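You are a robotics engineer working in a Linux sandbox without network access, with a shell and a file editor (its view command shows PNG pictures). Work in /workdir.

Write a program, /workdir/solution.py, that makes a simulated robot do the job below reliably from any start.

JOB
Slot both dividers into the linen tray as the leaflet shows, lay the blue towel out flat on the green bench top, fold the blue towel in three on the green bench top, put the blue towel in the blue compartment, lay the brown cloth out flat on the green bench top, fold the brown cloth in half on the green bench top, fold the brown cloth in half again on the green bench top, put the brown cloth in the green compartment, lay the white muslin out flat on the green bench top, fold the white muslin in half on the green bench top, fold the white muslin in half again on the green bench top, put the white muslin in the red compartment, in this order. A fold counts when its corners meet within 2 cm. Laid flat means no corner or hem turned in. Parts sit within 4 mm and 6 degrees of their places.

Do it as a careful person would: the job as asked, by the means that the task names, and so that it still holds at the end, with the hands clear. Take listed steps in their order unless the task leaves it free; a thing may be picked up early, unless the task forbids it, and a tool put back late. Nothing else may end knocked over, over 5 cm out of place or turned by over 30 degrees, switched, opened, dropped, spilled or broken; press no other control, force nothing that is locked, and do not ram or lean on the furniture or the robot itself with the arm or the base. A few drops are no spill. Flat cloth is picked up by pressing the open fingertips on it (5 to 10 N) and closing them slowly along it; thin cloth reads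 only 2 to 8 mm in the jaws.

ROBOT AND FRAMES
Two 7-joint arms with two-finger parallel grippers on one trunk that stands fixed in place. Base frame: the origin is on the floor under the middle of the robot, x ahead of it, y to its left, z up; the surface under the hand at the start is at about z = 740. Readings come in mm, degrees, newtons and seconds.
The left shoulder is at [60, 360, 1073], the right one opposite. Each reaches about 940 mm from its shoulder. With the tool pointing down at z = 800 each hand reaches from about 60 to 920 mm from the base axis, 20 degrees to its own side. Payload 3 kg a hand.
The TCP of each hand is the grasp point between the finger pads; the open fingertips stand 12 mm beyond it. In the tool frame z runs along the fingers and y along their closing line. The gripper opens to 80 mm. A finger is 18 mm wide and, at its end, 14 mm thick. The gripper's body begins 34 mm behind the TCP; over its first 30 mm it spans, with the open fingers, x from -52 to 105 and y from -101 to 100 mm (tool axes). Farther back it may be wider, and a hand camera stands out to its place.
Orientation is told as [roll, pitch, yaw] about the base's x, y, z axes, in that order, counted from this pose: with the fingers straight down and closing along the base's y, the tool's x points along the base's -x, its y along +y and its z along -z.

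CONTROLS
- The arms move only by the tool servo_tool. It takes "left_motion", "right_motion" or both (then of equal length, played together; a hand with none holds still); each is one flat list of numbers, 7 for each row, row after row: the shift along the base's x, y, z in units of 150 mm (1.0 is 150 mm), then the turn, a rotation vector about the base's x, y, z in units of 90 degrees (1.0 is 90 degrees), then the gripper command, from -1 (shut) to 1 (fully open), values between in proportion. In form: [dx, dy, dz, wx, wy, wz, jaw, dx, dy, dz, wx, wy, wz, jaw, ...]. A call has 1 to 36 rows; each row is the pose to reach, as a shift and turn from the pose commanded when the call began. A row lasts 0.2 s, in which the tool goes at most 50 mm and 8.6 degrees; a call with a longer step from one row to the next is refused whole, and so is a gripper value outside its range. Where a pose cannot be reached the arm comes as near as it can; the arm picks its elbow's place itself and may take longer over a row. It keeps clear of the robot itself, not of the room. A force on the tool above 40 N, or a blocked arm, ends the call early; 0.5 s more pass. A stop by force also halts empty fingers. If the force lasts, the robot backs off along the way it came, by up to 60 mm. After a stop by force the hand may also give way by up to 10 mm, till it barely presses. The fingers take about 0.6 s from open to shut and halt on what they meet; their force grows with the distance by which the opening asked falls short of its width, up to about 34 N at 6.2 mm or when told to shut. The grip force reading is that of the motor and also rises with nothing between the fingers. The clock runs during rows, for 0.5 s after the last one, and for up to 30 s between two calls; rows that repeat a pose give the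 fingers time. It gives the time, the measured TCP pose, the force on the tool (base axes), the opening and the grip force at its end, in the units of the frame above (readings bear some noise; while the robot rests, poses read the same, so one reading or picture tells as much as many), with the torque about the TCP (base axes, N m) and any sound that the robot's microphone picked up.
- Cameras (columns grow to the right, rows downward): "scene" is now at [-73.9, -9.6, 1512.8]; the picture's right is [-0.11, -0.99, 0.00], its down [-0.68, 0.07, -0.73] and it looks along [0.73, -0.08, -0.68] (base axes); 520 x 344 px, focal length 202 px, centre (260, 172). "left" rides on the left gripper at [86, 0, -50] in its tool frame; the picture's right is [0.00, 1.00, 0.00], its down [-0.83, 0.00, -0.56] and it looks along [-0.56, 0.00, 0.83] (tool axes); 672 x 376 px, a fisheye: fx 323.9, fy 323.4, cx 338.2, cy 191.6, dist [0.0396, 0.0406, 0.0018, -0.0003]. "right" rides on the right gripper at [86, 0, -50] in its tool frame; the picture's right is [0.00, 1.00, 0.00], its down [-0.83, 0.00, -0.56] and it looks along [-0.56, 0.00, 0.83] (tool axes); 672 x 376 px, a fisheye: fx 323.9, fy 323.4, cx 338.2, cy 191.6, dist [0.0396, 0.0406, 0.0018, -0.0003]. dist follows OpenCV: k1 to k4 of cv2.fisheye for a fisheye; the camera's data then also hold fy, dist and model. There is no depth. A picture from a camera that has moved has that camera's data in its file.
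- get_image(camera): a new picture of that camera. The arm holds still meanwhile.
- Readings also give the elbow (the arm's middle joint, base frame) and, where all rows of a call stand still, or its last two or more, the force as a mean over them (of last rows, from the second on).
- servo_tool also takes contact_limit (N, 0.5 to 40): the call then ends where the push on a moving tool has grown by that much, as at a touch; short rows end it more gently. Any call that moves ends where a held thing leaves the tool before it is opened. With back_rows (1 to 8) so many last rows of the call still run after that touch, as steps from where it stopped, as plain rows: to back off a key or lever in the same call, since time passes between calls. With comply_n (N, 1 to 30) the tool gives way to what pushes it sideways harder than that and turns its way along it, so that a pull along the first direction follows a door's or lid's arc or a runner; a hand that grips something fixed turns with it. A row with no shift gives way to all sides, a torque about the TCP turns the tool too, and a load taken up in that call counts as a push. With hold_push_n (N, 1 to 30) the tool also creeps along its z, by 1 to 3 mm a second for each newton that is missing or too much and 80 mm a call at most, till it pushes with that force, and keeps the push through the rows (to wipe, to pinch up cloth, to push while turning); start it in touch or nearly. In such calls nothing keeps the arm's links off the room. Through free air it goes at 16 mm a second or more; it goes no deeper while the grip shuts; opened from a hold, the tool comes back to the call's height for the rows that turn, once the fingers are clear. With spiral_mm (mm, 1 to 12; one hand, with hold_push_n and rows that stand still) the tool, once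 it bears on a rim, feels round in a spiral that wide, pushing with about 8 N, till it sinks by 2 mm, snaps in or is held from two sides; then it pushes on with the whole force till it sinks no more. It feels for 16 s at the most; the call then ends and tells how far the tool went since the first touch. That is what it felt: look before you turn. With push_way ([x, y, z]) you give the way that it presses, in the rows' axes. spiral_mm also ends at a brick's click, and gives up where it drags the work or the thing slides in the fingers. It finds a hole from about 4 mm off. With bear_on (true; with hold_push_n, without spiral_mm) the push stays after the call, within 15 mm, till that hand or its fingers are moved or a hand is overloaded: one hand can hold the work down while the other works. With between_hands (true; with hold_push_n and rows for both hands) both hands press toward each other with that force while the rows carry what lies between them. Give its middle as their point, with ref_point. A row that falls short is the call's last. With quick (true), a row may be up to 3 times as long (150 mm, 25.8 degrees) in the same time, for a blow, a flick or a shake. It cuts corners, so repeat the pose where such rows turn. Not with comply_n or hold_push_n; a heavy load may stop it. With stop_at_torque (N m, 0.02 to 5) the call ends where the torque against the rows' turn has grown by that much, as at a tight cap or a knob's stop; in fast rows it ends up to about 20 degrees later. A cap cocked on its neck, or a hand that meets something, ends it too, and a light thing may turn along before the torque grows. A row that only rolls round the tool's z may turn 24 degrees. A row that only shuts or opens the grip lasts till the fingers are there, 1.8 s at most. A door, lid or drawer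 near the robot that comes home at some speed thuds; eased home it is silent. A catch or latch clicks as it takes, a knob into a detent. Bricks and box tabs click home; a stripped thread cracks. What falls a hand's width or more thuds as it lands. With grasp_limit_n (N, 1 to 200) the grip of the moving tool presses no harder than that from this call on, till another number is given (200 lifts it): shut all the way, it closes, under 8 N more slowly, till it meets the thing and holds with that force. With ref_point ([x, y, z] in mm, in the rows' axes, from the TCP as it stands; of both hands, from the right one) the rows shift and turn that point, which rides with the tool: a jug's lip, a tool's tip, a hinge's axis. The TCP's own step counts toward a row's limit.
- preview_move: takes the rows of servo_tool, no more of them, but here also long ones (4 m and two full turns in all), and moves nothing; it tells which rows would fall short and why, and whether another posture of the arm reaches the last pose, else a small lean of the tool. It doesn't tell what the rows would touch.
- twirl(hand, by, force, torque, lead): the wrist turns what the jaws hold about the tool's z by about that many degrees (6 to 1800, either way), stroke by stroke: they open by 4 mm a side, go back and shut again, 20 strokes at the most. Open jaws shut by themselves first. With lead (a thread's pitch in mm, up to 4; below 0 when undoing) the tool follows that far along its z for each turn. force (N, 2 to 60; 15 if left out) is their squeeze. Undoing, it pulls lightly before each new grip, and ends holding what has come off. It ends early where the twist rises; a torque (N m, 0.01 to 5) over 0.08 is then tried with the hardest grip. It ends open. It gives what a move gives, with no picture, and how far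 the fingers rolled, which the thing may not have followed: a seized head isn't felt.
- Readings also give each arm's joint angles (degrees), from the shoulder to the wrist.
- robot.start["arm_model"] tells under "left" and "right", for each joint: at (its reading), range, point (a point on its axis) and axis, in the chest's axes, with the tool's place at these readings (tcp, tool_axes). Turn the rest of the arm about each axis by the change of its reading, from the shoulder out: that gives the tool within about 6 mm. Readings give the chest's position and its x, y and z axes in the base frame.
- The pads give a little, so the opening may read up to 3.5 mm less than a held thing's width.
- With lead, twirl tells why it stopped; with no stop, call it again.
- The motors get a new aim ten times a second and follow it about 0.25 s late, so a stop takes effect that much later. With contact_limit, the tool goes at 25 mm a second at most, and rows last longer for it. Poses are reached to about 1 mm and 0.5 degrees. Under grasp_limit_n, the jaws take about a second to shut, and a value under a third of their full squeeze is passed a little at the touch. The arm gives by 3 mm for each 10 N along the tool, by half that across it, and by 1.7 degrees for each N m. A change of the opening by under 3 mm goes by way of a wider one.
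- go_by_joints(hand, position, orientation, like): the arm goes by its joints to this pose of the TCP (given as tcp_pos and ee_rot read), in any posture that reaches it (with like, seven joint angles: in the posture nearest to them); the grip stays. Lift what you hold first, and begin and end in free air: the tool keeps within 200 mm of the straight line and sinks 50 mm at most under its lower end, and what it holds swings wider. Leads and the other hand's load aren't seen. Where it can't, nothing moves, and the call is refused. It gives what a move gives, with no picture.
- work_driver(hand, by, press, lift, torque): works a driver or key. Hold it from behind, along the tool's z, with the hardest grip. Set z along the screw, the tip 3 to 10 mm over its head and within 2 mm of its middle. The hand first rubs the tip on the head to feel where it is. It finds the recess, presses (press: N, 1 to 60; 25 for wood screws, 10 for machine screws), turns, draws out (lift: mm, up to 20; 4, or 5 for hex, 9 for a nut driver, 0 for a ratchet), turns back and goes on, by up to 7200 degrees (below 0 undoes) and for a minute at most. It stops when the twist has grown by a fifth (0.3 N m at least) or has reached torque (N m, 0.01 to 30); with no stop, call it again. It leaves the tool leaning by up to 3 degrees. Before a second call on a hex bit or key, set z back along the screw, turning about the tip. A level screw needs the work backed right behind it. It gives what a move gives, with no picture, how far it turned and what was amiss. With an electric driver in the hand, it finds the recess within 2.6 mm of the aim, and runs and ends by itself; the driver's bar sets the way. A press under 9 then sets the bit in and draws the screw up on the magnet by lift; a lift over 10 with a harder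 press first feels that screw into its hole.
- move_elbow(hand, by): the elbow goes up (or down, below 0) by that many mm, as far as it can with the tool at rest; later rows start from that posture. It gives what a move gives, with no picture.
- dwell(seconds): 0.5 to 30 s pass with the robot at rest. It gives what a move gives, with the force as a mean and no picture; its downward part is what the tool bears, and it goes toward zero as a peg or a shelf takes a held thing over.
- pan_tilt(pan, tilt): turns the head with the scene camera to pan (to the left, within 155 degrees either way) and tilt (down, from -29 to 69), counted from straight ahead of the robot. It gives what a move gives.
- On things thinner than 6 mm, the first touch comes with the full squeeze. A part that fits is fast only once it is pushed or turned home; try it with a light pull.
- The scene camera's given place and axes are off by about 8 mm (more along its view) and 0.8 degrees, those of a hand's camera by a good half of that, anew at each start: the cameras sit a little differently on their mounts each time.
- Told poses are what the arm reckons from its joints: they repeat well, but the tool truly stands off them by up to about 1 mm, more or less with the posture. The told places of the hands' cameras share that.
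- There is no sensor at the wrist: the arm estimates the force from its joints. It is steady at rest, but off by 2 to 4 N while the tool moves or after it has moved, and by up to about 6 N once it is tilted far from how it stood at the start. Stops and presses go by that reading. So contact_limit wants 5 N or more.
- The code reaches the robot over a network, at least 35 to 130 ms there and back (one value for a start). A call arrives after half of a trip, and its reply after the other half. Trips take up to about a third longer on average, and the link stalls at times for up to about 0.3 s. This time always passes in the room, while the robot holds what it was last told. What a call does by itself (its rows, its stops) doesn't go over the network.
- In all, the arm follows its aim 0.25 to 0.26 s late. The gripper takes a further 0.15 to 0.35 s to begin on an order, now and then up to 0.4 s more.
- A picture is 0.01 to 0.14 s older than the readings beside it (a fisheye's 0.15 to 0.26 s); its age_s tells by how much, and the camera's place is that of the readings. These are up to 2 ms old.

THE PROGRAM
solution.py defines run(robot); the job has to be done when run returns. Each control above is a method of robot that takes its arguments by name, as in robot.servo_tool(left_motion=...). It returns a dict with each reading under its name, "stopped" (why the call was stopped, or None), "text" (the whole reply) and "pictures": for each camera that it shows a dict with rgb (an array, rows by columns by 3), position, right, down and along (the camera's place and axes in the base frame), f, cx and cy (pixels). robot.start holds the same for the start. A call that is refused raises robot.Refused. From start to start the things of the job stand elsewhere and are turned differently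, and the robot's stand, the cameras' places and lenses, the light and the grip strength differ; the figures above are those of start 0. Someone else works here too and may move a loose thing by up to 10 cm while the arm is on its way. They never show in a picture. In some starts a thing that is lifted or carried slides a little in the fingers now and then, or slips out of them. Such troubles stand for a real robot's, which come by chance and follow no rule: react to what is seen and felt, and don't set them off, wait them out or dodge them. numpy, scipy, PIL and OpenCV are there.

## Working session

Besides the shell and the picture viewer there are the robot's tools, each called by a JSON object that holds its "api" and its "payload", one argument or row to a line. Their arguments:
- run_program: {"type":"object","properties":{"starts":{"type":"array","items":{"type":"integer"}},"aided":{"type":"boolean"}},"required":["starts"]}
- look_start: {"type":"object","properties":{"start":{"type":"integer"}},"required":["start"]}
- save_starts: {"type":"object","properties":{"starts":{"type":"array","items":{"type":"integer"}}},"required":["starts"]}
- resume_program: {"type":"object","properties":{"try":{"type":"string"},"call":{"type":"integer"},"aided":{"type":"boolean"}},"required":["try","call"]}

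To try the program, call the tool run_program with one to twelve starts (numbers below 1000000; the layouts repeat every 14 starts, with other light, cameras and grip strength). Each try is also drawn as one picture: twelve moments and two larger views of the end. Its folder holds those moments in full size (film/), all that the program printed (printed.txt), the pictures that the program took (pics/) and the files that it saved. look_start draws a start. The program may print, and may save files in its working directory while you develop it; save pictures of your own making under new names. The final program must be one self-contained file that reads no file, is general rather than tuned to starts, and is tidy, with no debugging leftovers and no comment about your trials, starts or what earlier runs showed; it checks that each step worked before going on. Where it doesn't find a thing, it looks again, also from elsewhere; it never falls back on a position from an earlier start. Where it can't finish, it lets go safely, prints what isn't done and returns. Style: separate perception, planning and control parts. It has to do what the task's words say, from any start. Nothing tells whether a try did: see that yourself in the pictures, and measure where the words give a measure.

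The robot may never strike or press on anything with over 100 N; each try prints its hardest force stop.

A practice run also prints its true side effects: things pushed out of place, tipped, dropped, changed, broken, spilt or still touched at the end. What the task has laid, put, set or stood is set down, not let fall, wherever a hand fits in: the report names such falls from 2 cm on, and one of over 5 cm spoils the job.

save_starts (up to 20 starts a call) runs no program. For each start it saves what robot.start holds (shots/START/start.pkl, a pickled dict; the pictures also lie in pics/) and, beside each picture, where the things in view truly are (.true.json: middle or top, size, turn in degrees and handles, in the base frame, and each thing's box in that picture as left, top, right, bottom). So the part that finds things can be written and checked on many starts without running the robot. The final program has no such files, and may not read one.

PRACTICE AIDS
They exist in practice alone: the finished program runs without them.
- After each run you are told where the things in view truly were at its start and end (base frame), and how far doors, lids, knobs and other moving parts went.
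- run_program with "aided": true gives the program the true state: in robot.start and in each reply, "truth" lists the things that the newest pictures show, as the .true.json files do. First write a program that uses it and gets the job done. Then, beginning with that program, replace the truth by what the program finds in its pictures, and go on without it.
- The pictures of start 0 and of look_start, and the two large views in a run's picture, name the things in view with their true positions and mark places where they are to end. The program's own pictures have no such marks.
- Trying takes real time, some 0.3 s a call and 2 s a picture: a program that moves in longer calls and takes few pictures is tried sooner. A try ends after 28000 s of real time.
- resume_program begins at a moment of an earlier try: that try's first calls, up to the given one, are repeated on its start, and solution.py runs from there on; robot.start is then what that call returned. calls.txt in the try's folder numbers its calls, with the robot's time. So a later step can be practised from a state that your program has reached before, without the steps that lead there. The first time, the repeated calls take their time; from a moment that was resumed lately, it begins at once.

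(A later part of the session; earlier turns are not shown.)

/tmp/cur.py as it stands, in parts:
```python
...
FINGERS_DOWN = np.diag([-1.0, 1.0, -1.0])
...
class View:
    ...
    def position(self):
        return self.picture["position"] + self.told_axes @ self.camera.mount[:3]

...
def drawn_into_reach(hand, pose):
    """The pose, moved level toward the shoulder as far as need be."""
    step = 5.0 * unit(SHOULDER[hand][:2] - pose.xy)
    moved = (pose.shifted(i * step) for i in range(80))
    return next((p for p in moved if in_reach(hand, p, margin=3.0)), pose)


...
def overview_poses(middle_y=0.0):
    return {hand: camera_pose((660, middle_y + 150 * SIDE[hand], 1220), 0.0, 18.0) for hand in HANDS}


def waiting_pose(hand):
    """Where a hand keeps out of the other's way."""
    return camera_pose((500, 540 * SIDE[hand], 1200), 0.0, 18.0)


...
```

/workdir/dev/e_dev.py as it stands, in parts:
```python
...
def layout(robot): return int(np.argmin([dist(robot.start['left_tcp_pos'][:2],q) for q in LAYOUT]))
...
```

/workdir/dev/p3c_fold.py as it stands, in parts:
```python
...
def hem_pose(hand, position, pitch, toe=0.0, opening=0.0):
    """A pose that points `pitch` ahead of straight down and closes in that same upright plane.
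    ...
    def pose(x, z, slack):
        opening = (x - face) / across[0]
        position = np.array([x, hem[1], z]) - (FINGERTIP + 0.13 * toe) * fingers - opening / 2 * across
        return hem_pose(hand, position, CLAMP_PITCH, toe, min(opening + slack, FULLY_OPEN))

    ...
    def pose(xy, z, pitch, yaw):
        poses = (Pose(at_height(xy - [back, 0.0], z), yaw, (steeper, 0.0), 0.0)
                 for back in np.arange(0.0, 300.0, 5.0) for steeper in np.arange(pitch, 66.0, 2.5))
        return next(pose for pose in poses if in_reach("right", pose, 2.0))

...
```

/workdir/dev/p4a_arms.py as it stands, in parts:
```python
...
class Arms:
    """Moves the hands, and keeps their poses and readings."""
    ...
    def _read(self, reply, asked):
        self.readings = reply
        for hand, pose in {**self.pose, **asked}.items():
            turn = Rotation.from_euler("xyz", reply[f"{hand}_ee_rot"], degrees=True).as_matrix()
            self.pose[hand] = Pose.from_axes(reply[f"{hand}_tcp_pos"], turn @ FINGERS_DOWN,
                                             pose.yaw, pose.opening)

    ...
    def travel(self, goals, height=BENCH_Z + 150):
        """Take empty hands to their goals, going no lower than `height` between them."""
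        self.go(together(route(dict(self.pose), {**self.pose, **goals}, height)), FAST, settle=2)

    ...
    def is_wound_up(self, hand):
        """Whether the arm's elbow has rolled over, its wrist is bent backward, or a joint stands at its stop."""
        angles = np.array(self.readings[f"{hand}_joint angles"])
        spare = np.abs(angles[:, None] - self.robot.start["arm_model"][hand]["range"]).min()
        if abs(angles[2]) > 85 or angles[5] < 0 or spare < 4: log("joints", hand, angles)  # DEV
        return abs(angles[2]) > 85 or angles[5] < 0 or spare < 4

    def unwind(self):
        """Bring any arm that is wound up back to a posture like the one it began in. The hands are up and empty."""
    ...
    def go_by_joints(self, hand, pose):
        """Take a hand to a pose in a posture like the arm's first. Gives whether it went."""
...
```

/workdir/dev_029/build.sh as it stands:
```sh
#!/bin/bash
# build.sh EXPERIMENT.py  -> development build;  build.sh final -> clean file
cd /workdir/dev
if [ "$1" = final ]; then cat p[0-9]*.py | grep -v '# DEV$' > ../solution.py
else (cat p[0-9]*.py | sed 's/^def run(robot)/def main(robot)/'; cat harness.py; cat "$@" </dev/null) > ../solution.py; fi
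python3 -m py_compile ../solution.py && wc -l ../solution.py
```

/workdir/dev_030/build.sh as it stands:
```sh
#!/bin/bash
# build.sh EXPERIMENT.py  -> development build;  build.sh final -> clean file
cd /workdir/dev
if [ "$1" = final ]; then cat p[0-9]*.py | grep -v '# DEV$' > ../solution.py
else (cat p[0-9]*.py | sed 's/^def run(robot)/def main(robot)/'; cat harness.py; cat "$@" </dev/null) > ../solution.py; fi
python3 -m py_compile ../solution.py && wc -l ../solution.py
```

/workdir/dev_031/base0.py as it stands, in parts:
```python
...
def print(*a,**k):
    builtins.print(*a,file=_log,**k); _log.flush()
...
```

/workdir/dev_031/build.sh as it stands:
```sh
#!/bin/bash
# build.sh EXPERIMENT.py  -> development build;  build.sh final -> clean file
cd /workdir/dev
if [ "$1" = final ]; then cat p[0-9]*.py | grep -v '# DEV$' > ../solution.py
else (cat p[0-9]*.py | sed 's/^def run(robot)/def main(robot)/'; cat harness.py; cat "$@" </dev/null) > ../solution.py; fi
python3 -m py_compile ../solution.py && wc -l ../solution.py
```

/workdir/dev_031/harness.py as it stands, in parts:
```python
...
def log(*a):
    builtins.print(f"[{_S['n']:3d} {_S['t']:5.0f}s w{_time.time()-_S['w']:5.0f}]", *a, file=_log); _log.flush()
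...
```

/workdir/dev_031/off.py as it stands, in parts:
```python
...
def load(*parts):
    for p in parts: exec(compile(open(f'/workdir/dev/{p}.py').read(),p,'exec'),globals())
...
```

```bash
cd /workdir/runs; for r in 031_* 032_* 033_* 035_*; do grep -E "\] (clamped|hanging|laid|STOWED)" $r/log.txt | grep -B3 -E "STOWED.* 0\.2[0-9]," | grep -v "^--" | sed -E 's/^\[[^]]*\] //; s/array//g' | cut -c1-190 | sed "s/^/${r#0} /"; done | head -150
```

```text
31_start0 clamped ([[521, -96, 745], [517, -95, 745], [511, -100, 741], [532, -106, 741]], 0.26, 764.0)
31_start0 hanging ([[948, -541, 936], [945, -539, 940], [939, -543, 930], [940, -542, 786]], 0.11, 948.0)
31_start0 laid {'right': (2.1, 34.4, ([ 789.9, -485.1,  774.5]), ([-0.1, -0.6,  0.9]))}
31_start0 STOWED ([[771, -542, 747], [768, -542, 747], [768, -483, 753], [838, -486, 747]], 0.23, 797.0) [ 844.5 -483.2] [3, 70, 59, 87, 59, 90]
31_start6 clamped ([[515, -101, 749], [515, -96, 750], [511, -103, 738], [527, -106, 741]], 0.26, 769.0)
31_start6 hanging ([[927, -588, 933], [938, -590, 936], [906, -572, 933], [921, -577, 914]], 0.12, 950.0)
31_start6 laid {'right': (2.7, 31.9, ([ 788.3, -535.6,  773.4]), ([-0.1,  1.4,  0.6]))}
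31_start6 STOWED ([[771, -602, 755], [771, -597, 757], [764, -548, 747], [793, -580, 747]], 0.25, 771.0) [ 842.1 -533.2] [5, 43, 50, 32, 55, 30]
31_start8 clamped ([[503, -98, 762], [527, -104, 747], [509, -95, 754], [502, -97, 746]], 0.26, 762.0)
31_start8 hanging ([[943, -556, 970], [965, -562, 946], [946, -553, 962], [937, -555, 958]], 0.12, 970.0)
31_start8 laid {'right': (2.7, 28.1, ([ 789.2, -519.5,  773.8]), ([1.5, 0.1, 0.5]))}
31_start8 STOWED ([[757, -556, 769], [778, -561, 750], [758, -552, 767], [757, -559, 768]], 0.26, 774.0) [ 844.2 -488.6] [29, 7, 28, 3, 5, 28]
31_start8 clamped ([[510, -100, 762], [505, -99, 754], [506, -105, 750], [510, -97, 758]], 0.26, 762.0)
31_start8 hanging ([[756, -554, 962], [749, -553, 958], [750, -559, 953], [756, -551, 959]], 0.1, 962.0)
31_start8 laid {'right': (3.4, 27.7, ([ 599. , -524. ,  774.1]), ([1.1, 0.1, 2.2]))}
31_start8 STOWED ([[571, -554, 766], [570, -557, 762], [570, -562, 760], [572, -553, 762]], 0.26, 766.0) [ 656.8 -489.8] [5, 9, 5, 4, 10, 4]
31_start9 clamped ([[509, -67, 749], [511, -66, 751], [508, -59, 754], [508, -69, 748]], 0.27, 760.0)
31_start9 hanging ([[915, -434, 932], [921, -430, 938], [938, -443, 955], [910, -394, 914]], 0.12, 961.0)
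31_start9 laid {'right': (3.1, 31.0, ([ 787.2, -385.3,  773.5]), ([ 0.7, -1.2,  1.3]))}
31_start9 STOWED ([[758, -452, 752], [758, -451, 753], [757, -445, 755], [768, -439, 748]], 0.26, 774.0) [ 841.  -383.7] [1, 14, 6, 17, 8, 16]
31_start9 clamped ([[511, -66, 753], [507, -63, 755], [507, -65, 740], [514, -69, 748]], 0.25, 761.0)
31_start9 hanging ([[737, -443, 940], [737, -439, 946], [718, -422, 924], [729, -441, 931]], 0.12, 958.0)
31_start9 laid {'right': (3.4, 31.1, ([ 595.4, -388.8,  774.1]), ([2.1, 0.9, 2.1]))}
31_start9 STOWED ([[571, -455, 757], [568, -452, 757], [569, -452, 747], [576, -458, 751]], 0.26, 769.0) [ 652.7 -384.6] [4, 10, 10, 8, 11, 12]
32_start1 clamped ([[492, -52, 741], [502, -63, 769], [499, -67, 764], [497, -57, 757]], 0.26, 769.0)
32_start1 hanging ([[922, -424, 948], [945, -451, 973], [941, -454, 972], [935, -445, 966]], 0.12, 974.0)
32_start1 laid {'right': (2.9, 45.2, ([ 813.2, -399.5,  773.3]), ([ 1.3,  0. , -1.4]))}
32_start1 STOWED ([[772, -447, 747], [776, -452, 753], [776, -455, 752], [774, -447, 748]], 0.26, 759.0) [ 849.7 -385.1] [9, 9, 3, 2, 10, 7]
32_start10 clamped ([[506, -88, 736], [501, -99, 767], [503, -102, 764], [494, -90, 762]], 0.25, 767.0)
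32_start10 hanging ([[932, -536, 941], [943, -552, 972], [943, -555, 969], [936, -542, 974]], 0.11, 974.0)
32_start10 laid {'right': (3.2, 20.7, ([ 814.2, -502.3,  773. ]), ([ 0. , -0.1,  0.4]))}
32_start10 STOWED ([[769, -548, 747], [778, -555, 753], [781, -558, 752], [771, -546, 748]], 0.27, 761.0) [ 850.8 -487.1] [13, 16, 4, 3, 16, 12]
32_start10 clamped ([[490, -85, 749], [500, -99, 741], [504, -88, 770], [500, -103, 757]], 0.25, 770.0)
32_start10 hanging ([[738, -531, 957], [737, -523, 933], [766, -540, 976], [759, -557, 965]], 0.11, 976.0)
32_start10 laid {'right': (2.9, 43.8, ([ 631.3, -503.4,  774.6]), ([ 0.6, -0.9,  1.7]))}
32_start10 STOWED ([[583, -537, 747], [593, -551, 747], [591, -539, 752], [595, -555, 754]], 0.24, 776.0) [ 667.7 -487.1] [17, 17, 13, 23, 10, 8]
32_start11 clamped ([[503, -102, 768], [506, -98, 766], [487, -85, 749], [499, -87, 764]], 0.24, 768.0)
32_start11 hanging ([[943, -554, 970], [946, -551, 967], [921, -536, 959], [940, -539, 973]], 0.11, 973.0)
32_start11 laid {'right': (3.1, 32.6, ([ 814.7, -503. ,  773.9]), ([-1.4, -0.3,  2.3]))}
32_start11 STOWED ([[778, -558, 749], [781, -554, 750], [764, -543, 747], [770, -544, 748]], 0.27, 770.0) [ 850.  -488.2] [5, 6, 20, 16, 21, 15]
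32_start11 clamped ([[493, -84, 759], [489, -79, 744], [502, -101, 761], [501, -104, 754]], 0.26, 762.0)
32_start11 hanging ([[748, -540, 979], [737, -531, 962], [757, -556, 974], [756, -560, 968]], 0.12, 979.0)
32_start11 laid {'right': (3.1, 32.6, ([ 626.5, -504.9,  772.7]), ([-3.2, -2.7,  0.4]))}
32_start11 STOWED ([[586, -543, 747], [586, -542, 747], [602, -559, 749], [604, -562, 748]], 0.24, 770.0) [ 666.8 -488. ] [1, 4, 23, 26, 23, 27]
32_start12 clamped ([[505, -110, 755], [504, -74, 764], [492, -84, 754], [506, -100, 762]], 0.26, 767.0)
32_start12 hanging ([[952, -601, 964], [954, -565, 973], [939, -576, 963], [954, -592, 969]], 0.13, 974.0)
32_start12 laid {'right': (2.9, 42.8, ([ 824.9, -548.7,  773.8]), ([1.5, 0.2, 3.9]))}
32_start12 STOWED ([[793, -602, 747], [786, -565, 759], [776, -576, 758], [793, -593, 751]], 0.26, 771.0) [ 862.8 -533.4] [40, 25, 15, 10, 33, 30]
32_start12 clamped ([[494, -88, 758], [495, -84, 744], [505, -97, 769], [505, -100, 768]], 0.26, 769.0)
32_start12 hanging ([[762, -590, 971], [752, -572, 947], [774, -600, 974], [774, -603, 973]], 0.11, 974.0)
32_start12 laid {'right': (2.9, 43.5, ([ 642.1, -550. ,  773.6]), ([0.9, 1.4, 3.4]))}
32_start12 STOWED ([[599, -590, 747], [601, -591, 747], [610, -601, 756], [610, -604, 755]], 0.21, 782.0) [ 680.2 -533.9] [2, 3, 16, 20, 18, 18]
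32_start6 clamped ([[507, -88, 742], [500, -82, 747], [481, -91, 749], [500, -94, 770]], 0.26, 770.0)
32_start6 hanging ([[933, -558, 940], [934, -586, 957], [918, -598, 969], [942, -598, 979]], 0.12, 979.0)
32_start6 laid {'right': (3.0, 31.8, ([ 811.8, -551.8,  775.2]), ([1.8, 1.5, 3.5]))}
32_start6 STOWED ([[780, -592, 747], [771, -590, 747], [765, -607, 767], [771, -599, 766]], 0.26, 774.0) [ 849.7 -534.7] [9, 10, 27, 22, 29, 21]
33_start14 clamped ([[491, -95, 738], [493, -94, 736], [500, -96, 765], [495, -98, 756]], 0.24, 769.0)
33_start14 hanging ([[916, -533, 940], [924, -518, 924], [944, -550, 972], [928, -547, 959]], 0.12, 973.0)
33_start14 laid {'right': (3.2, 21.3, ([ 817.4, -503.7,  773.2]), ([ 0.6,  0. , -0.3]))}
33_start14 STOWED ([[765, -564, 771], [765, -553, 760], [769, -557, 775], [767, -565, 771]], 0.24, 778.0) [ 852.  -489.2] [16, 9, 16, 2, 9, 16]
33_start14 clamped ([[493, -96, 754], [494, -98, 753], [494, -97, 767], [511, -86, 765]], 0.24, 768.0)
33_start14 hanging ([[737, -525, 953], [749, -548, 963], [755, -552, 974], [770, -541, 965]], 0.11, 974.0)
33_start14 laid {'right': (3.2, 21.5, ([ 633.7, -504.8,  773.5]), ([-0.5,  0.4,  2. ]))}
33_start14 STOWED ([[587, -545, 752], [590, -550, 752], [585, -547, 754], [600, -535, 760]], 0.23, 772.0) [ 669.3 -489.3] [6, 20, 6, 18, 3, 20]
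33_start15 clamped ([[493, -65, 751], [510, -58, 770], [489, -65, 748], [508, -55, 753]], 0.24, 770.0)
33_start15 hanging ([[928, -441, 957], [948, -442, 967], [914, -429, 945], [943, -436, 953]], 0.12, 968.0)
33_start15 laid {'right': (3.2, 26.5, ([ 820.7, -395.4,  773.4]), ([2.3, 1. , 3.2]))}
33_start15 STOWED ([[781, -452, 748], [787, -446, 759], [775, -450, 749], [791, -437, 751]], 0.25, 768.0) [ 855.5 -382.2] [14, 21, 16, 18, 6, 13]
33_start16 clamped ([[498, -99, 755], [504, -97, 770], [491, -94, 746], [494, -100, 749]], 0.24, 770.0)
33_start16 hanging ([[748, -542, 955], [766, -546, 972], [739, -535, 947], [737, -538, 947]], 0.12, 972.0)
33_start16 laid {'right': (3.2, 30.1, ([ 635.5, -498.1,  773.8]), ([ 0.9, -0.9,  2.8]))}
33_start16 STOWED ([[600, -552, 753], [598, -549, 757], [594, -546, 747], [597, -553, 750]], 0.27, 770.0) [ 670.4 -483.9] [5, 8, 11, 4, 10, 8]
33_start18 clamped ([[496, -98, 765], [495, -100, 758], [490, -100, 750], [495, -90, 772]], 0.24, 772.0)
33_start18 hanging ([[768, -548, 970], [758, -546, 959], [745, -536, 951], [771, -541, 976]], 0.12, 976.0)
33_start18 laid {'right': (3.1, 27.4, ([ 647.5, -496.6,  773.6]), ([-0.6, -0.7,  1.9]))}
33_start18 STOWED ([[599, -544, 775], [600, -542, 773], [596, -541, 771], [603, -538, 780]], 0.23, 784.0) [ 682.5 -482. ] [3, 12, 5, 9, 6, 9]
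33_start20 clamped ([[507, -88, 773], [499, -98, 766], [494, -97, 755], [492, -100, 748]], 0.25, 773.0)
33_start20 hanging ([[949, -592, 973], [940, -602, 967], [932, -599, 960], [909, -571, 937]], 0.11, 973.0)
33_start20 laid {'right': (3.1, 35.1, ([ 816.1, -549.7,  773.9]), ([2. , 0.2, 0. ]))}
33_start20 STOWED ([[780, -591, 759], [777, -601, 749], [774, -599, 748], [774, -601, 747]], 0.21, 768.0) [ 851.2 -535.4] [14, 2, 4, 17, 15, 4]
33_start20 clamped ([[501, -103, 774], [499, -97, 761], [499, -105, 762], [496, -103, 764]], 0.25, 774.0)
33_start20 hanging ([[763, -600, 979], [758, -595, 961], [756, -603, 968], [755, -601, 970]], 0.12, 979.0)
33_start20 laid {'right': (3.1, 34.9, ([ 632.9, -549.8,  772.9]), ([ 0.3,  0.3, -0.7]))}
33_start20 STOWED ([[592, -602, 753], [591, -596, 748], [595, -604, 750], [593, -603, 751]], 0.27, 759.0) [ 668.2 -535.7] [8, 2, 9, 2, 5, 8]
33_start21 clamped ([[490, -95, 743], [491, -100, 749], [492, -104, 754], [511, -96, 760]], 0.24, 766.0)
33_start21 hanging ([[922, -531, 940], [921, -536, 945], [935, -556, 959], [956, -550, 958]], 0.13, 970.0)
33_start21 laid {'right': (2.9, 37.6, ([ 826.1, -503.4,  772.7]), ([ 1.3,  2.4, -0.5]))}
33_start21 STOWED ([[781, -504, 756], [775, -547, 767], [852, -559, 770], [844, -550, 756]], 0.21, 792.0) [ 861. -488.] [45, 18, 78, 78, 91, 70]
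33_start22 clamped ([[488, -98, 747], [494, -97, 748], [491, -93, 756], [494, -93, 759]], 0.24, 767.0)
33_start22 hanging ([[905, -503, 943], [929, -542, 956], [936, -540, 970], [937, -540, 969]], 0.12, 971.0)
33_start22 laid {'right': (3.0, 34.6, ([ 815.6, -496. ,  773.2]), ([-1.4,  0.3,  1. ]))}
33_start22 STOWED ([[771, -546, 747], [775, -547, 747], [772, -542, 749], [774, -542, 750]], 0.26, 761.0) [ 850.3 -481.8] [4, 2, 6, 6, 5, 6]
33_start23 clamped ([[491, -53, 758], [499, -67, 751], [492, -63, 755], [497, -57, 731]], 0.25, 768.0)
33_start23 hanging ([[928, -437, 965], [930, -445, 952], [923, -440, 959], [929, -393, 934]], 0.13, 973.0)
33_start23 laid {'right': (3.1, 25.8, ([ 815.3, -397. ,  772.7]), ([0.5, 0.4, 1.5]))}
33_start23 STOWED ([[774, -442, 760], [784, -452, 764], [776, -450, 763], [780, -443, 747]], 0.25, 765.0) [ 850.5 -382.8] [15, 18, 8, 14, 9, 20]
33_start26 clamped ([[787, 23, 744], [490, 22, 740], [484, -96, 742], [781, -107, 741]], 0.34, 766.0)
33_start26 hanging ([[950, -762, 847], [923, -771, 1135], [888, -670, 1091], [997, -663, 856]], 0.08, 1138.0)
33_start26 laid {'right': (3.5, 20.9, ([ 646.1, -717.5,  773.4]), ([ 1. , -1.1, -0.5]))}
33_start26 STOWED ([[865, -763, 753], [617, -771, 752], [604, -656, 751], [899, -659, 748]], 0.28, 789.0) [ 759.3 -717.6] [248, 295, 116, 110, 282, 303]
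33_start26 clamped ([[493, -99, 753], [501, -101, 740], [493, -92, 768], [491, -96, 756]], 0.25, 770.0)
33_start26 hanging ([[932, -602, 963], [914, -563, 936], [938, -594, 978], [932, -599, 968]], 0.12, 978.0)
33_start26 laid {'right': (3.0, 20.9, ([ 815.2, -548.1,  773.6]), ([ 1.2, -1.3,  1.9]))}
33_start26 STOWED ([[773, -603, 751], [780, -604, 746], [770, -594, 755], [772, -601, 752]], 0.26, 765.0) [ 850.6 -534. ] [9, 8, 17, 2, 10, 10]
33_start27 clamped ([[498, -94, 776], [499, -99, 740], [496, -99, 754], [500, -101, 773]], 0.25, 776.0)
33_start27 hanging ([[944, -545, 981], [916, -508, 937], [937, -550, 964], [946, -550, 978]], 0.13, 981.0)
33_start27 laid {'right': (2.9, 39.5, ([ 818.8, -500.1,  773.2]), ([-0.4,  0.1, -0.4]))}
33_start27 STOWED ([[773, -548, 758], [781, -556, 747], [778, -552, 751], [774, -554, 759]], 0.26, 760.0) [ 853.2 -485.5] [16, 9, 6, 6, 9, 14]
33_start27 clamped ([[502, -98, 761], [509, -86, 754], [492, -98, 743], [496, -98, 758]], 0.26, 764.0)
33_start27 hanging ([[764, -552, 967], [769, -540, 958], [731, -528, 949], [758, -552, 968]], 0.11, 970.0)
33_start27 laid {'right': (3.0, 39.3, ([ 635.4, -500.3,  772.8]), ([-0.1, -0.2, -0.3]))}
33_start27 STOWED ([[601, -552, 756], [613, -539, 751], [595, -553, 747], [595, -552, 756]], 0.26, 770.0) [ 670.5 -486.4] [18, 9, 23, 6, 11, 23]
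35_start42 clamped ([[493, -95, 743], [493, -96, 749], [485, -98, 748], [506, -98, 768]], 0.25, 771.0)
35_start42 hanging ([[920, -517, 936], [926, -536, 940], [916, -533, 947], [959, -552, 971]], 0.13, 973.0)
35_start42 laid {'right': (2.9, 38.1, ([ 832.3, -503. ,  773.8]), ([ 2.2, -1.7, -0.7]))}
35_start42 STOWED ([[792, -550, 747], [792, -553, 750], [788, -557, 750], [794, -551, 759]], 0.26, 761.0) [ 859.9 -489. ] [4, 12, 6, 12, 9, 9]
35_start43 clamped ([[498, -68, 750], [493, -63, 751], [488, -64, 756], [487, -58, 763]], 0.26, 770.0)
35_start43 hanging ([[919, -437, 939], [931, -451, 957], [926, -449, 962], [933, -448, 972]], 0.13, 975.0)
35_start43 laid {'right': (3.0, 23.8, ([ 826.2, -398.7,  773.7]), ([1.4, 0.6, 1.9]))}
35_start43 STOWED ([[788, -456, 747], [785, -455, 747], [782, -455, 747], [780, -450, 749]], 0.26, 761.0) [ 854.5 -385.5] [3, 6, 3, 10, 6, 7]
35_start44 clamped ([[501, -101, 767], [491, -94, 735], [494, -97, 745], [505, -105, 756]], 0.24, 769.0)
35_start44 hanging ([[940, -554, 968], [911, -525, 937], [927, -548, 954], [940, -558, 955]], 0.13, 971.0)
35_start44 laid {'right': (3.0, 37.6, ([ 824.8, -498.6,  775.8]), ([ 0.9, -1.4,  1.8]))}
35_start44 STOWED ([[788, -557, 760], [775, -555, 747], [779, -555, 747], [793, -561, 753]], 0.27, 761.0) [ 851.8 -484.5] [18, 16, 4, 9, 16, 20]
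35_start45 clamped ([[498, -102, 751], [498, -98, 756], [493, -102, 748], [490, -97, 750]], 0.24, 765.0)
35_start45 hanging ([[927, -547, 954], [934, -548, 960], [918, -536, 943], [921, -540, 957]], 0.11, 969.0)
35_start45 laid {'right': (3.1, 41.9, ([ 824.9, -499.1,  774.1]), ([-0.9,  0.6,  3.3]))}
35_start45 STOWED ([[781, -553, 749], [784, -552, 750], [775, -549, 747], [773, -549, 747]], 0.23, 776.0) [ 852.7 -485.2] [3, 2, 10, 9, 7, 12]
35_start46 clamped ([[493, -98, 751], [492, -97, 757], [497, -98, 769], [498, -101, 747]], 0.24, 769.0)
35_start46 hanging ([[938, -558, 967], [938, -557, 969], [942, -556, 972], [916, -526, 934]], 0.12, 974.0)
35_start46 laid {'right': (3.0, 33.9, ([ 824.2, -504.1,  773.6]), ([ 0.1, -0.2,  1.4]))}
35_start46 STOWED ([[785, -562, 748], [785, -562, 749], [785, -559, 752], [789, -561, 747]], 0.27, 759.0) [ 852.2 -490.1] [1, 7, 4, 4, 5, 5]
35_start48 clamped ([[493, -98, 745], [499, -100, 750], [494, -97, 759], [496, -97, 763]], 0.25, 770.0)
35_start48 hanging ([[912, -553, 938], [916, -566, 937], [935, -599, 965], [935, -598, 966]], 0.13, 973.0)
35_start48 laid {'right': (3.1, 23.9, ([ 824. , -549.2,  773.8]), ([-1.3,  1.2, -0.3]))}
35_start48 STOWED ([[782, -598, 747], [787, -602, 749], [783, -600, 758], [782, -599, 758]], 0.23, 773.0) [ 852. -535.] [7, 1, 10, 11, 11, 11]
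35_start50 clamped ([[493, -99, 755], [498, -101, 752], [502, -101, 773], [494, -93, 755]], 0.24, 773.0)
35_start50 hanging ([[929, -548, 963], [935, -546, 959], [944, -551, 975], [935, -543, 957]], 0.12, 975.0)
35_start50 laid {'right': (3.1, 37.3, ([ 823.4, -497.5,  773.4]), ([-0.7, -0.6, -0.6]))}
35_start50 STOWED ([[778, -546, 748], [786, -550, 747], [785, -546, 763], [777, -541, 748]], 0.27, 763.0) [ 851.8 -484.9] [9, 18, 17, 5, 17, 13]
35_start53 clamped ([[489, -96, 752], [496, -93, 738], [495, -98, 766], [490, -98, 751]], 0.24, 769.0)
35_start53 hanging ([[922, -543, 960], [914, -507, 941], [941, -550, 972], [922, -544, 955]], 0.13, 972.0)
35_start53 laid {'right': (2.9, 38.6, ([ 824.6, -502.5,  773.5]), ([-1.6, -0.4,  1.1]))}
35_start53 STOWED ([[775, -562, 747], [779, -558, 747], [774, -560, 758], [777, -566, 747]], 0.25, 764.0) [ 852.5 -488.6] [6, 13, 12, 4, 11, 8]
35_start53 clamped ([[495, -91, 745], [503, -99, 775], [499, -107, 768], [500, -92, 755]], 0.25, 775.0)
35_start53 hanging ([[744, -527, 947], [772, -550, 979], [765, -558, 975], [757, -543, 962]], 0.11, 979.0)
35_start53 laid {'right': (2.9, 39.3, ([ 640.7, -503.9,  773.5]), ([-0.3, -0.2,  0.8]))}
35_start53 STOWED ([[601, -544, 747], [598, -554, 753], [598, -559, 747], [599, -543, 747]], 0.25, 773.0) [ 669.4 -489.1] [12, 16, 8, 2, 15, 13]
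```

```bash
cd /workdir/dev; grep -n "def overview_poses" -A8 p3*.py; grep -n "joints" ../runs/039_start112/log.txt | head -12; python3 - <<'EOF'
import pickle,glob
f=sorted(glob.glob('/workdir/shots/*/start.pkl'))[0]
s=pickle.load(open(f,'rb')); print(s['arm_model']['right']['range'])
EOF
cat > e_q.py <<'EOF'
def main(robot):
    a=Arms(robot); n=layout(robot); J=lambda: np.array(a.readings['right_joint angles'])
    def gj(pose,like):
        turn = Rotation.from_matrix(pose.axes @ FINGERS_DOWN.T).as_euler("xyz", degrees=True)
        try: a._read(robot.go_by_joints(hand='right',position=pose.position.tolist(),orientation=turn.tolist(),like=like),{'right':pose}); log('went',J())
        except robot.Refused: pass
    ov={h:drawn_into_reach(h,p) for h,p in overview_poses(-40).items()}
    a.travel({'left':waiting_pose('left')})
    if n%3==0:
        a.travel(ov); gj(ov['right'],[-144,-55,110,41,52,120,-4])
    else:
        cl=hem_pose('right',np.array([470.,-170,860]),55,0,80.)
        a.travel({'right':cl}); log('clamp',J())
        if n%3==2:
            for _ in range(2):
                a._read(robot.move_elbow(hand='right',by=-700),{}); log('elbow down',J(),a.readings['text'][:200])
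        gj(cl,[-52,-82,110,145,144,23,-140])
        a.travel(ov)
    log('at look',J(),a.readings['right_elbow'],a.is_wound_up('right'))
    a.unwind()
    log('after',J(),a.readings['right_elbow'],a.is_wound_up('right'))
    a.travel(ov); log('look again',J())
EOF
./build.sh e_dev.py e_q.py
```

```text
p3b_cloth.py:3:def overview_poses(middle_y=0.0):
p3b_cloth.py-4-    return {hand: camera_pose((660, middle_y + 150 * SIDE[hand], 1220), 0.0, 18.0) for hand in HANDS}
p3b_cloth.py-5-
p3b_cloth.py-6-
p3b_cloth.py-7-def waiting_pose(hand):
p3b_cloth.py-8-    """Where a hand keeps out of the other's way."""
p3b_cloth.py-9-    return camera_pose((500, 540 * SIDE[hand], 1200), 0.0, 18.0)
p3b_cloth.py-10-
p3b_cloth.py-11-
50:[ 46    65s w   96] joints left [ -7.6   6.4 -10.5  99.5  -4.1  89.4 -17.7]
51:[ 46    65s w   96] joints right [  -8.3   54.    26.1   75.9  -46.8   30.5 -141.1]
938:[807  1400s w 2752] joints left [  12.6   10.4   25.5  143.8 -124.1   42.    60.8]
939:[807  1400s w 2752] joints right [ -52.5  -82.2  109.5  145.1  143.9   22.6 -140. ]
974:[836  1443s w 2824] joints left [  12.6    9.    26.5  146.5 -125.3   44.5   63.3]
975:[836  1443s w 2824] joints right [ -50.   -82.6  110.7  144.6  145.    19.4 -139.1]
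1009:[864  1486s w 2888] joints left [  15.8    8.8   23.3  146.2 -124.9   43.9   62.8]
1010:[864  1486s w 2888] joints right [ -49.9  -81.8  110.9  144.6  145.4   18.5 -139.5]
1146:[994  1694s w 3162] joints left [  16.8    9.3   23.2  145.9 -124.4   44.9   63.2]
1147:[994  1694s w 3162] joints right [ -50.9  -82.4  110.2  145.1  145.    21.1 -139.8]
1182:[1023  1739s w 3223] joints left [  19.     7.9   21.6  148.6 -125.9   47.1   66. ]
1183:[1023  1739s w 3223] joints right [ -49.2  -81.9  111.2  144.3  145.8   17.2 -139. ]
[[-164.0, 164.0], [-99.0, 99.0], [-164.0, 164.0], [6.0, 174.0], [-164.0, 164.0], [-33.0, 179.0], [-209.0, 119.0]]
2715 ../solution.py
```

{"api": "run_program", "payload": {
  "starts": [0,1,2],
  "aided": true
}}

```text
start 0: the program ran to its end; ended at 17 s after 5 calls; force stops 0; side effects: none; picture: runs/040_start0/film.png
truly, at the start (base frame, mm): long divider middle [783.0, -336.0, 761.0], turned -92.0 degrees; short divider middle [917.0, -207.0, 761.0], turned 4.0 degrees; blue towel middle [682.0, -182.0, 758.0], its own corners [[754.0, -91.0, 752.0], [655.0, -137.0, 741.0], [665.0, -208.0, 794.0], [711.0, -249.0, 741.0]], 24% lying open; green bench top top [913.0, -195.0, 740.0], turned -90.0 degrees; blue compartment top [756.0, -666.0, 746.0], turned -90.0 degrees; brown cloth middle [751.0, 73.0, 757.0], its own corners [[823.0, 69.0, 741.0], [734.0, 164.0, 767.0], [641.0, 83.0, 741.0], [829.0, -28.0, 741.0]], 35% lying open; green compartment top [847.0, -483.0, 746.0], turned -90.0 degrees; white muslin middle [728.0, 319.0, 756.0], its own corners [[786.0, 326.0, 741.0], [716.0, 360.0, 741.0], [587.0, 330.0, 741.0], [787.0, 220.0, 741.0]], 38% lying open; red compartment top [664.0, -483.0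, 746.0], turned -90.0 degrees; linen tray middle [756.0, -575.0, 760.0], turned -90.0 degrees; gift box left front ear middle [623.0, -359.0, 581.0], turned to -0.0 degrees (shut 90.0, open 0.0); gift box left side middle [623.0, -257.0, 581.0], turned to 0.0 degrees (shut 90.0, open 0.0)
truly, at the end (base frame, mm): long divider middle [783.0, -336.0, 761.0], turned -92.0 degrees; short divider middle [917.0, -207.0, 761.0], turned 4.0 degrees; blue towel middle [682.0, -182.0, 758.0], its own corners [[754.0, -91.0, 752.0], [655.0, -137.0, 741.0], [665.0, -208.0, 794.0], [711.0, -249.0, 741.0]], 24% lying open; green bench top top [913.0, -195.0, 740.0], turned -90.0 degrees; blue compartment top [756.0, -666.0, 746.0], turned -90.0 degrees; brown cloth middle [751.0, 73.0, 757.0], its own corners [[823.0, 69.0, 741.0], [734.0, 164.0, 767.0], [641.0, 83.0, 741.0], [829.0, -28.0, 741.0]], 35% lying open; green compartment top [847.0, -483.0, 746.0], turned -90.0 degrees; white muslin middle [728.0, 319.0, 756.0], its own corners [[786.0, 326.0, 741.0], [716.0, 360.0, 741.0], [587.0, 330.0, 741.0], [787.0, 220.0, 741.0]], 38% lying open; red compartment top [664.0, -483.0, 746.0], turned -90.0 degrees
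truly, parts that move: gift box left front ear turns from 90 (shut) to 0 (open) degrees: -0 at the start, -0 to -0 on the way, -0 at the end; gift box left side turns from 90 (shut) to 0 (open) degrees: 0 at the start, 0 to 0 on the way, 0 at the end

start 1: the program ran to its end; ended at 24 s after 6 calls; force stops 0; side effects: none; picture: runs/040_start1/film.png
truly, at the start (base frame, mm): long divider middle [767.0, -244.0, 761.0], turned -93.0 degrees; short divider middle [872.0, -72.0, 761.0], turned -10.0 degrees; blue towel middle [721.0, -78.0, 759.0], its own corners [[780.0, 25.0, 743.0], [694.0, -36.0, 741.0], [650.0, -92.0, 775.0], [830.0, -178.0, 741.0]], 29% lying open; blue compartment top [756.0, -566.0, 746.0], turned -90.0 degrees; brown cloth middle [740.0, 169.0, 757.0], its own corners [[821.0, 200.0, 741.0], [735.0, 267.0, 767.0], [635.0, 155.0, 741.0], [835.0, 87.0, 742.0]], 38% lying open; green compartment top [847.0, -383.0, 746.0], turned -90.0 degrees; white muslin middle [725.0, 428.0, 755.0], its own corners [[781.0, 446.0, 741.0], [722.0, 487.0, 752.0], [581.0, 422.0, 741.0], [795.0, 344.0, 741.0]], 37% lying open; red compartment top [664.0, -383.0, 746.0], turned -90.0 degrees; linen tray middle [756.0, -475.0, 760.0], turned -90.0 degrees; gift box left front ear middle [623.0, -259.0, 581.0], turned to -0.0 degrees (shut 90.0, open 0.0); gift box left lid wing middle [634.0, 46.0, 581.0], turned to 0.0 degrees (shut 90.0, open 0.0); gift box left side middle [623.0, -157.0, 581.0], turned to 0.0 degrees (shut 90.0, open 0.0)
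truly, at the end (base frame, mm): long divider middle [767.0, -244.0, 761.0], turned -93.0 degrees; short divider middle [872.0, -72.0, 761.0], turned -10.0 degrees; blue towel middle [721.0, -78.0, 759.0], its own corners [[780.0, 25.0, 743.0], [694.0, -36.0, 741.0], [650.0, -92.0, 775.0], [830.0, -178.0, 741.0]], 29% lying open; green bench top top [913.0, -95.0, 740.0], turned -90.0 degrees; blue compartment top [756.0, -566.0, 746.0], turned -90.0 degrees; brown cloth middle [740.0, 169.0, 757.0], its own corners [[821.0, 200.0, 741.0], [735.0, 267.0, 767.0], [635.0, 155.0, 741.0], [835.0, 87.0, 742.0]], 38% lying open; green compartment top [847.0, -383.0, 746.0], turned -90.0 degrees; white muslin middle [725.0, 428.0, 755.0], its own corners [[781.0, 446.0, 741.0], [722.0, 487.0, 752.0], [581.0, 422.0, 741.0], [795.0, 344.0, 741.0]], 37% lying open; red compartment top [664.0, -383.0, 746.0], turned -90.0 degrees
truly, parts that move: gift box left front ear turns from 90 (shut) to 0 (open) degrees: -0 at the start, -0 to -0 on the way, -0 at the end; gift box left lid wing turns from 90 (shut) to 0 (open) degrees: 0 at the start, 0 to 0 on the way, 0 at the end; gift box left side turns from 90 (shut) to 0 (open) degrees: 0 at the start, 0 to 0 on the way, 0 at the end; gift box left back ear turns from 90 (shut) to 0 (open) degrees: 0 at the start, 0 to 0 on the way, 0 at the end

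start 2: the program ran to its end; ended at 6 s after 3 calls; force stops 0; side effects: none; picture: runs/040_start2/film.png
truly, at the start (base frame, mm): long divider middle [787.0, -335.0, 761.0], turned -88.0 degrees; short divider middle [913.0, -191.0, 761.0], turned -23.0 degrees; blue towel middle [672.0, -175.0, 756.0], its own corners [[741.0, -86.0, 741.0], [646.0, -120.0, 741.0], [622.0, -197.0, 794.0], [769.0, -284.0, 741.0]], 28% lying open; green bench top top [913.0, -195.0, 740.0], turned -90.0 degrees; blue compartment top [756.0, -666.0, 746.0], turned -90.0 degrees; brown cloth middle [796.0, 91.0, 755.0], its own corners [[876.0, 143.0, 741.0], [755.0, 180.0, 768.0], [690.0, 69.0, 741.0], [893.0, -3.0, 742.0]], 38% lying open; green compartment top [847.0, -483.0, 746.0], turned -90.0 degrees; white muslin middle [714.0, 287.0, 755.0], its own corners [[792.0, 309.0, 741.0], [724.0, 347.0, 749.0], [572.0, 301.0, 741.0], [772.0, 172.0, 741.0]], 40% lying open; red compartment top [664.0, -483.0, 746.0], turned -90.0 degrees
truly, at the end (base frame, mm): long divider middle [787.0, -335.0, 761.0], turned -88.0 degrees; short divider middle [913.0, -191.0, 761.0], turned -23.0 degrees; blue towel middle [672.0, -175.0, 756.0], its own corners [[741.0, -86.0, 741.0], [646.0, -120.0, 741.0], [622.0, -197.0, 794.0], [769.0, -284.0, 741.0]], 28% lying open; green bench top top [913.0, -195.0, 740.0], turned -90.0 degrees; blue compartment top [756.0, -666.0, 746.0], turned -90.0 degrees; brown cloth middle [796.0, 91.0, 755.0], its own corners [[876.0, 143.0, 741.0], [755.0, 180.0, 768.0], [690.0, 69.0, 741.0], [893.0, -3.0, 742.0]], 38% lying open; green compartment top [847.0, -483.0, 746.0], turned -90.0 degrees; white muslin middle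 [714.0, 287.0, 755.0], its own corners [[792.0, 309.0, 741.0], [724.0, 347.0, 749.0], [572.0, 301.0, 741.0], [772.0, 172.0, 741.0]], 40% lying open; red compartment top [664.0, -483.0, 746.0], turned -90.0 degrees; gift box left back ear middle [624.0, -155.0, 581.0], turned to 0.0 degrees (shut 90.0, open 0.0); gift box left side middle [623.0, -257.0, 581.0], turned to 0.0 degrees (shut 90.0, open 0.0); gift box left lid wing middle [634.0, -54.0, 581.0], turned to 0.0 degrees (shut 90.0, open 0.0); gift box left front ear middle [623.0, -359.0, 581.0], turned to -0.0 degrees (shut 90.0, open 0.0)
truly, parts that move: gift box left back ear turns from 90 (shut) to 0 (open) degrees: 0 at the start, 0 to 0 on the way, 0 at the end; gift box left side turns from 90 (shut) to 0 (open) degrees: 0 at the start, 0 to 0 on the way, 0 at the end; gift box left lid wing turns from 90 (shut) to 0 (open) degrees: 0 at the start, 0 to 0 on the way, 0 at the end; gift box left front ear turns from 90 (shut) to 0 (open) degrees: -0 at the start, -0 to -0 on the way, -0 at the end
e "solution.py", line 2664, in run
    try: main(Spy(robot))
         ~~~~^^^^^^^^^^^^
  File "solution.py", line 2709, in main
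    a._read(robot.move_elbow(hand='right',by=-700),{}); log('elbow down',J(),a.readings['text'][:200])
            ~~~~~~~~~~~~~~~~^^^^^^^^^^^^^^^^^^^^^^
  File "solution.py", line 2649, in g
    try: r = f(**k)
             ~^^^^^
           ~~~~~~~~~~~~^^
Refused: -700 is not a number from -400 to 400
```

```bash
cd /workdir/runs; for r in 040_*; do echo $r; cut -c1-330 $r/log.txt; done
```

```text
040_start0
   .   1    1.9 7 {'quick': True} l[ 568.5  540.  1128.2][ 0. 16.  0.] F[1. 0. 0.] w80.0 g0 r[ 556.  -313.2  999.6][0. 0. 0.] F[-2. -2. -0.] w80.0 g0 
   .   2    4.2 7 {'quick': True} l[ 691.4  124.  1148.7][ 0. 16.  0.] F[ 1. -1.  0.] w80.0 g0 r[ 714.3 -193.9 1148. ][-0. 16. -0.] F[ 0. -0. -1.] w80.0 g0 
   .   3    9.5 go_by_joints {'hand': 'right', 'position': [714.3488198763808, -193.6948399782025, 1148.2321026028221], 'orientation': [0.0, 16.00000000000001, 0.0], 'like': [-144, -55, 110, 41, 52, 120, -4]} 
[  3    10s w    6] went [-142.7  -55.2  111.9   39.8   51.3  120.1   -0.9]
[  3    10s w    6] joints right [-142.7  -55.2  111.9   39.8   51.3  120.1   -0.9]
[  3    10s w    6] at look [-142.7  -55.2  111.9   39.8   51.3  120.1   -0.9] [327.1, -253.0, 1227.8] True
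[  3    10s w    6] joints right [-142.7  -55.2  111.9   39.8   51.3  120.1   -0.9]
   .   4   14.8 go_by_joints {'hand': 'right', 'position': [568.8866380598455, -540.0, 1128.2321026028221], 'orientation': [0.0, 16.00000000000001, 0.0], 'like': [3.8, -3.2, 1.5, 133.7, 0.1, 49.5, 5.3]} 
[  4    15s w   10] unwound [-11.8, 6.4, -6.2, 99.8, -4.3, 89.1, -17.4]
[  4    15s w   10] after [-11.8   6.4  -6.2  99.8  -4.3  89.1 -17.4] [173.0, -392.9, 1378.0] False
   .   5   16.9 7 {'quick': True} l[ 691.   123.9 1148. ][ 0. 16.  0.] F[1. 1. 0.] w80.0 g0 r[ 714.3 -193.2 1148.3][ 0. 16.  0.] F[ 0. -0.  1.] w80.0 g0 
[  5    17s w   11] look again [ 11.5  40.8   3.1  44.8   2.  109.9  14.6]
[  5    17s w   11] END
040_start1
   .   1    2.0 7 {'quick': True} l[ 568.7  540.3 1128.5][ 0. 16.  0.] F[-1. -1.  1.] w80.1 g0 r[ 511.3 -316.4  982.2][0. 0. 0.] F[-2.  0.  0.] w80.1 g0 
   .   2    5.5 10 {'quick': True} l[ 568.9  540.2 1128.2][ 0. 16.  0.] F[ 0. -1.  1.] w80.1 g0 r[ 470.2 -170.2  860.2][-55.  -0.  90.] F[-1.  2.  0.] w80.1 g0 
[  2     6s w    3] clamp [ -32.8   12.9   60.3  154.1 -138.    45.1   63.8]
   .   3   13.0 go_by_joints {'hand': 'right', 'position': [470.0, -170.0, 860.0], 'orientation': [-55.000000000000014, 0.0, 90.0], 'like': [-52, -82, 110, 145, 144, 23, -140]} 
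[  3    13s w    8] went [ -46.9  -85.4  114.8  148.5  145.5   24.1 -134.1]
   .   4   16.3 11 {'quick': True} l[ 691.3  124.1 1147.7][ 0. 16.  0.] F[ 1. -1. -0.] w80.1 g0 r[ 714.  -193.8 1147.8][-0. 16.  0.] F[ 0.  1. -1.] w80.1 g0 
[  4    16s w   11] joints right [-141.6  -56.8  106.9   40.1   55.1  121.2   -1.7]
[  4    16s w   11] at look [-141.6  -56.8  106.9   40.1   55.1  121.2   -1.7] [326.9, -249.9, 1226.0] True
[  4    16s w   11] joints right [-141.6  -56.8  106.9   40.1   55.1  121.2   -1.7]
   .   5   21.2 go_by_joints {'hand': 'right', 'position': [568.8866380598455, -540.0, 1128.2321026028221], 'orientation': [0.0, 16.00000000000001, 0.0], 'like': [0.8, -8.8, 4.8, 143.0, 1.0, 45.8, 4.8]} 
[  5    21s w   14] unwound [-13.7, 6.4, -4.3, 99.8, -4.2, 89.1, -17.1]
[  5    21s w   14] after [-13.7   6.4  -4.3  99.8  -4.2  89.1 -17.1] [171.9, -394.0, 1378.1] False
   .   6   23.5 7 {'quick': True} l[ 691.6  124.  1148.2][ 0. 16.  0.] F[-0. -1.  1.] w80.1 g0 r[ 714.1 -193.  1148. ][-0. 16.  0.] F[-1. -0.  1.] w80.1 g0 
[  6    24s w   16] look again [ 11.   41.5   4.3  43.7   1.1 110.7  14.8]
[  6    24s w   16] END
040_start2
   .   1    2.2 8 {'quick': True} l[ 568.8  540.1 1128.2][-0. 16. -0.] F[-1.  0.  1.] w80.0 g0 r[ 404.2 -339.8 1070.7][0. 0. 0.] F[ 1. -1. -0.] w80.0 g0 
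   .   2    6.0 10 {'quick': True} l[ 568.6  540.1 1128.4][-0. 16. -0.] F[-1.  0.  0.] w80.0 g0 r[ 469.6 -169.9  859.8][-55.   0.  90.] F[ 2. -2.  1.] w80.0 g0 
[  2     6s w    4] clamp [  58.2    7.7  -27.8  152.  -139.2   35.6   76.8]
[  2     6s w    4] REFUSED move_elbow -700 is not a number from -400 to 400
[  2     6s w    4] Traceback (most recent call last):
  File "solution.py", line 2664, in run
    try: main(Spy(robot))
         ~~~~^^^^^^^^^^^^
  File "solution.py", line 2709, in main
    a._read(robot.move_elbow(hand='right',by=-700),{}); log('elbow down',J(),a.readings['text'][:200])
            ~~~~~~~~~~~~~~~~^^^^^^^^^^^^^^^^^^^^^^
  File "solution.py", line 2649, in g
    try: r = f(**k)
             ~^^^^^
           ~~~~~~~~~~~~^^
Refused: -700 is not a number from -400 to 400

[  2     6s w    4] END
```

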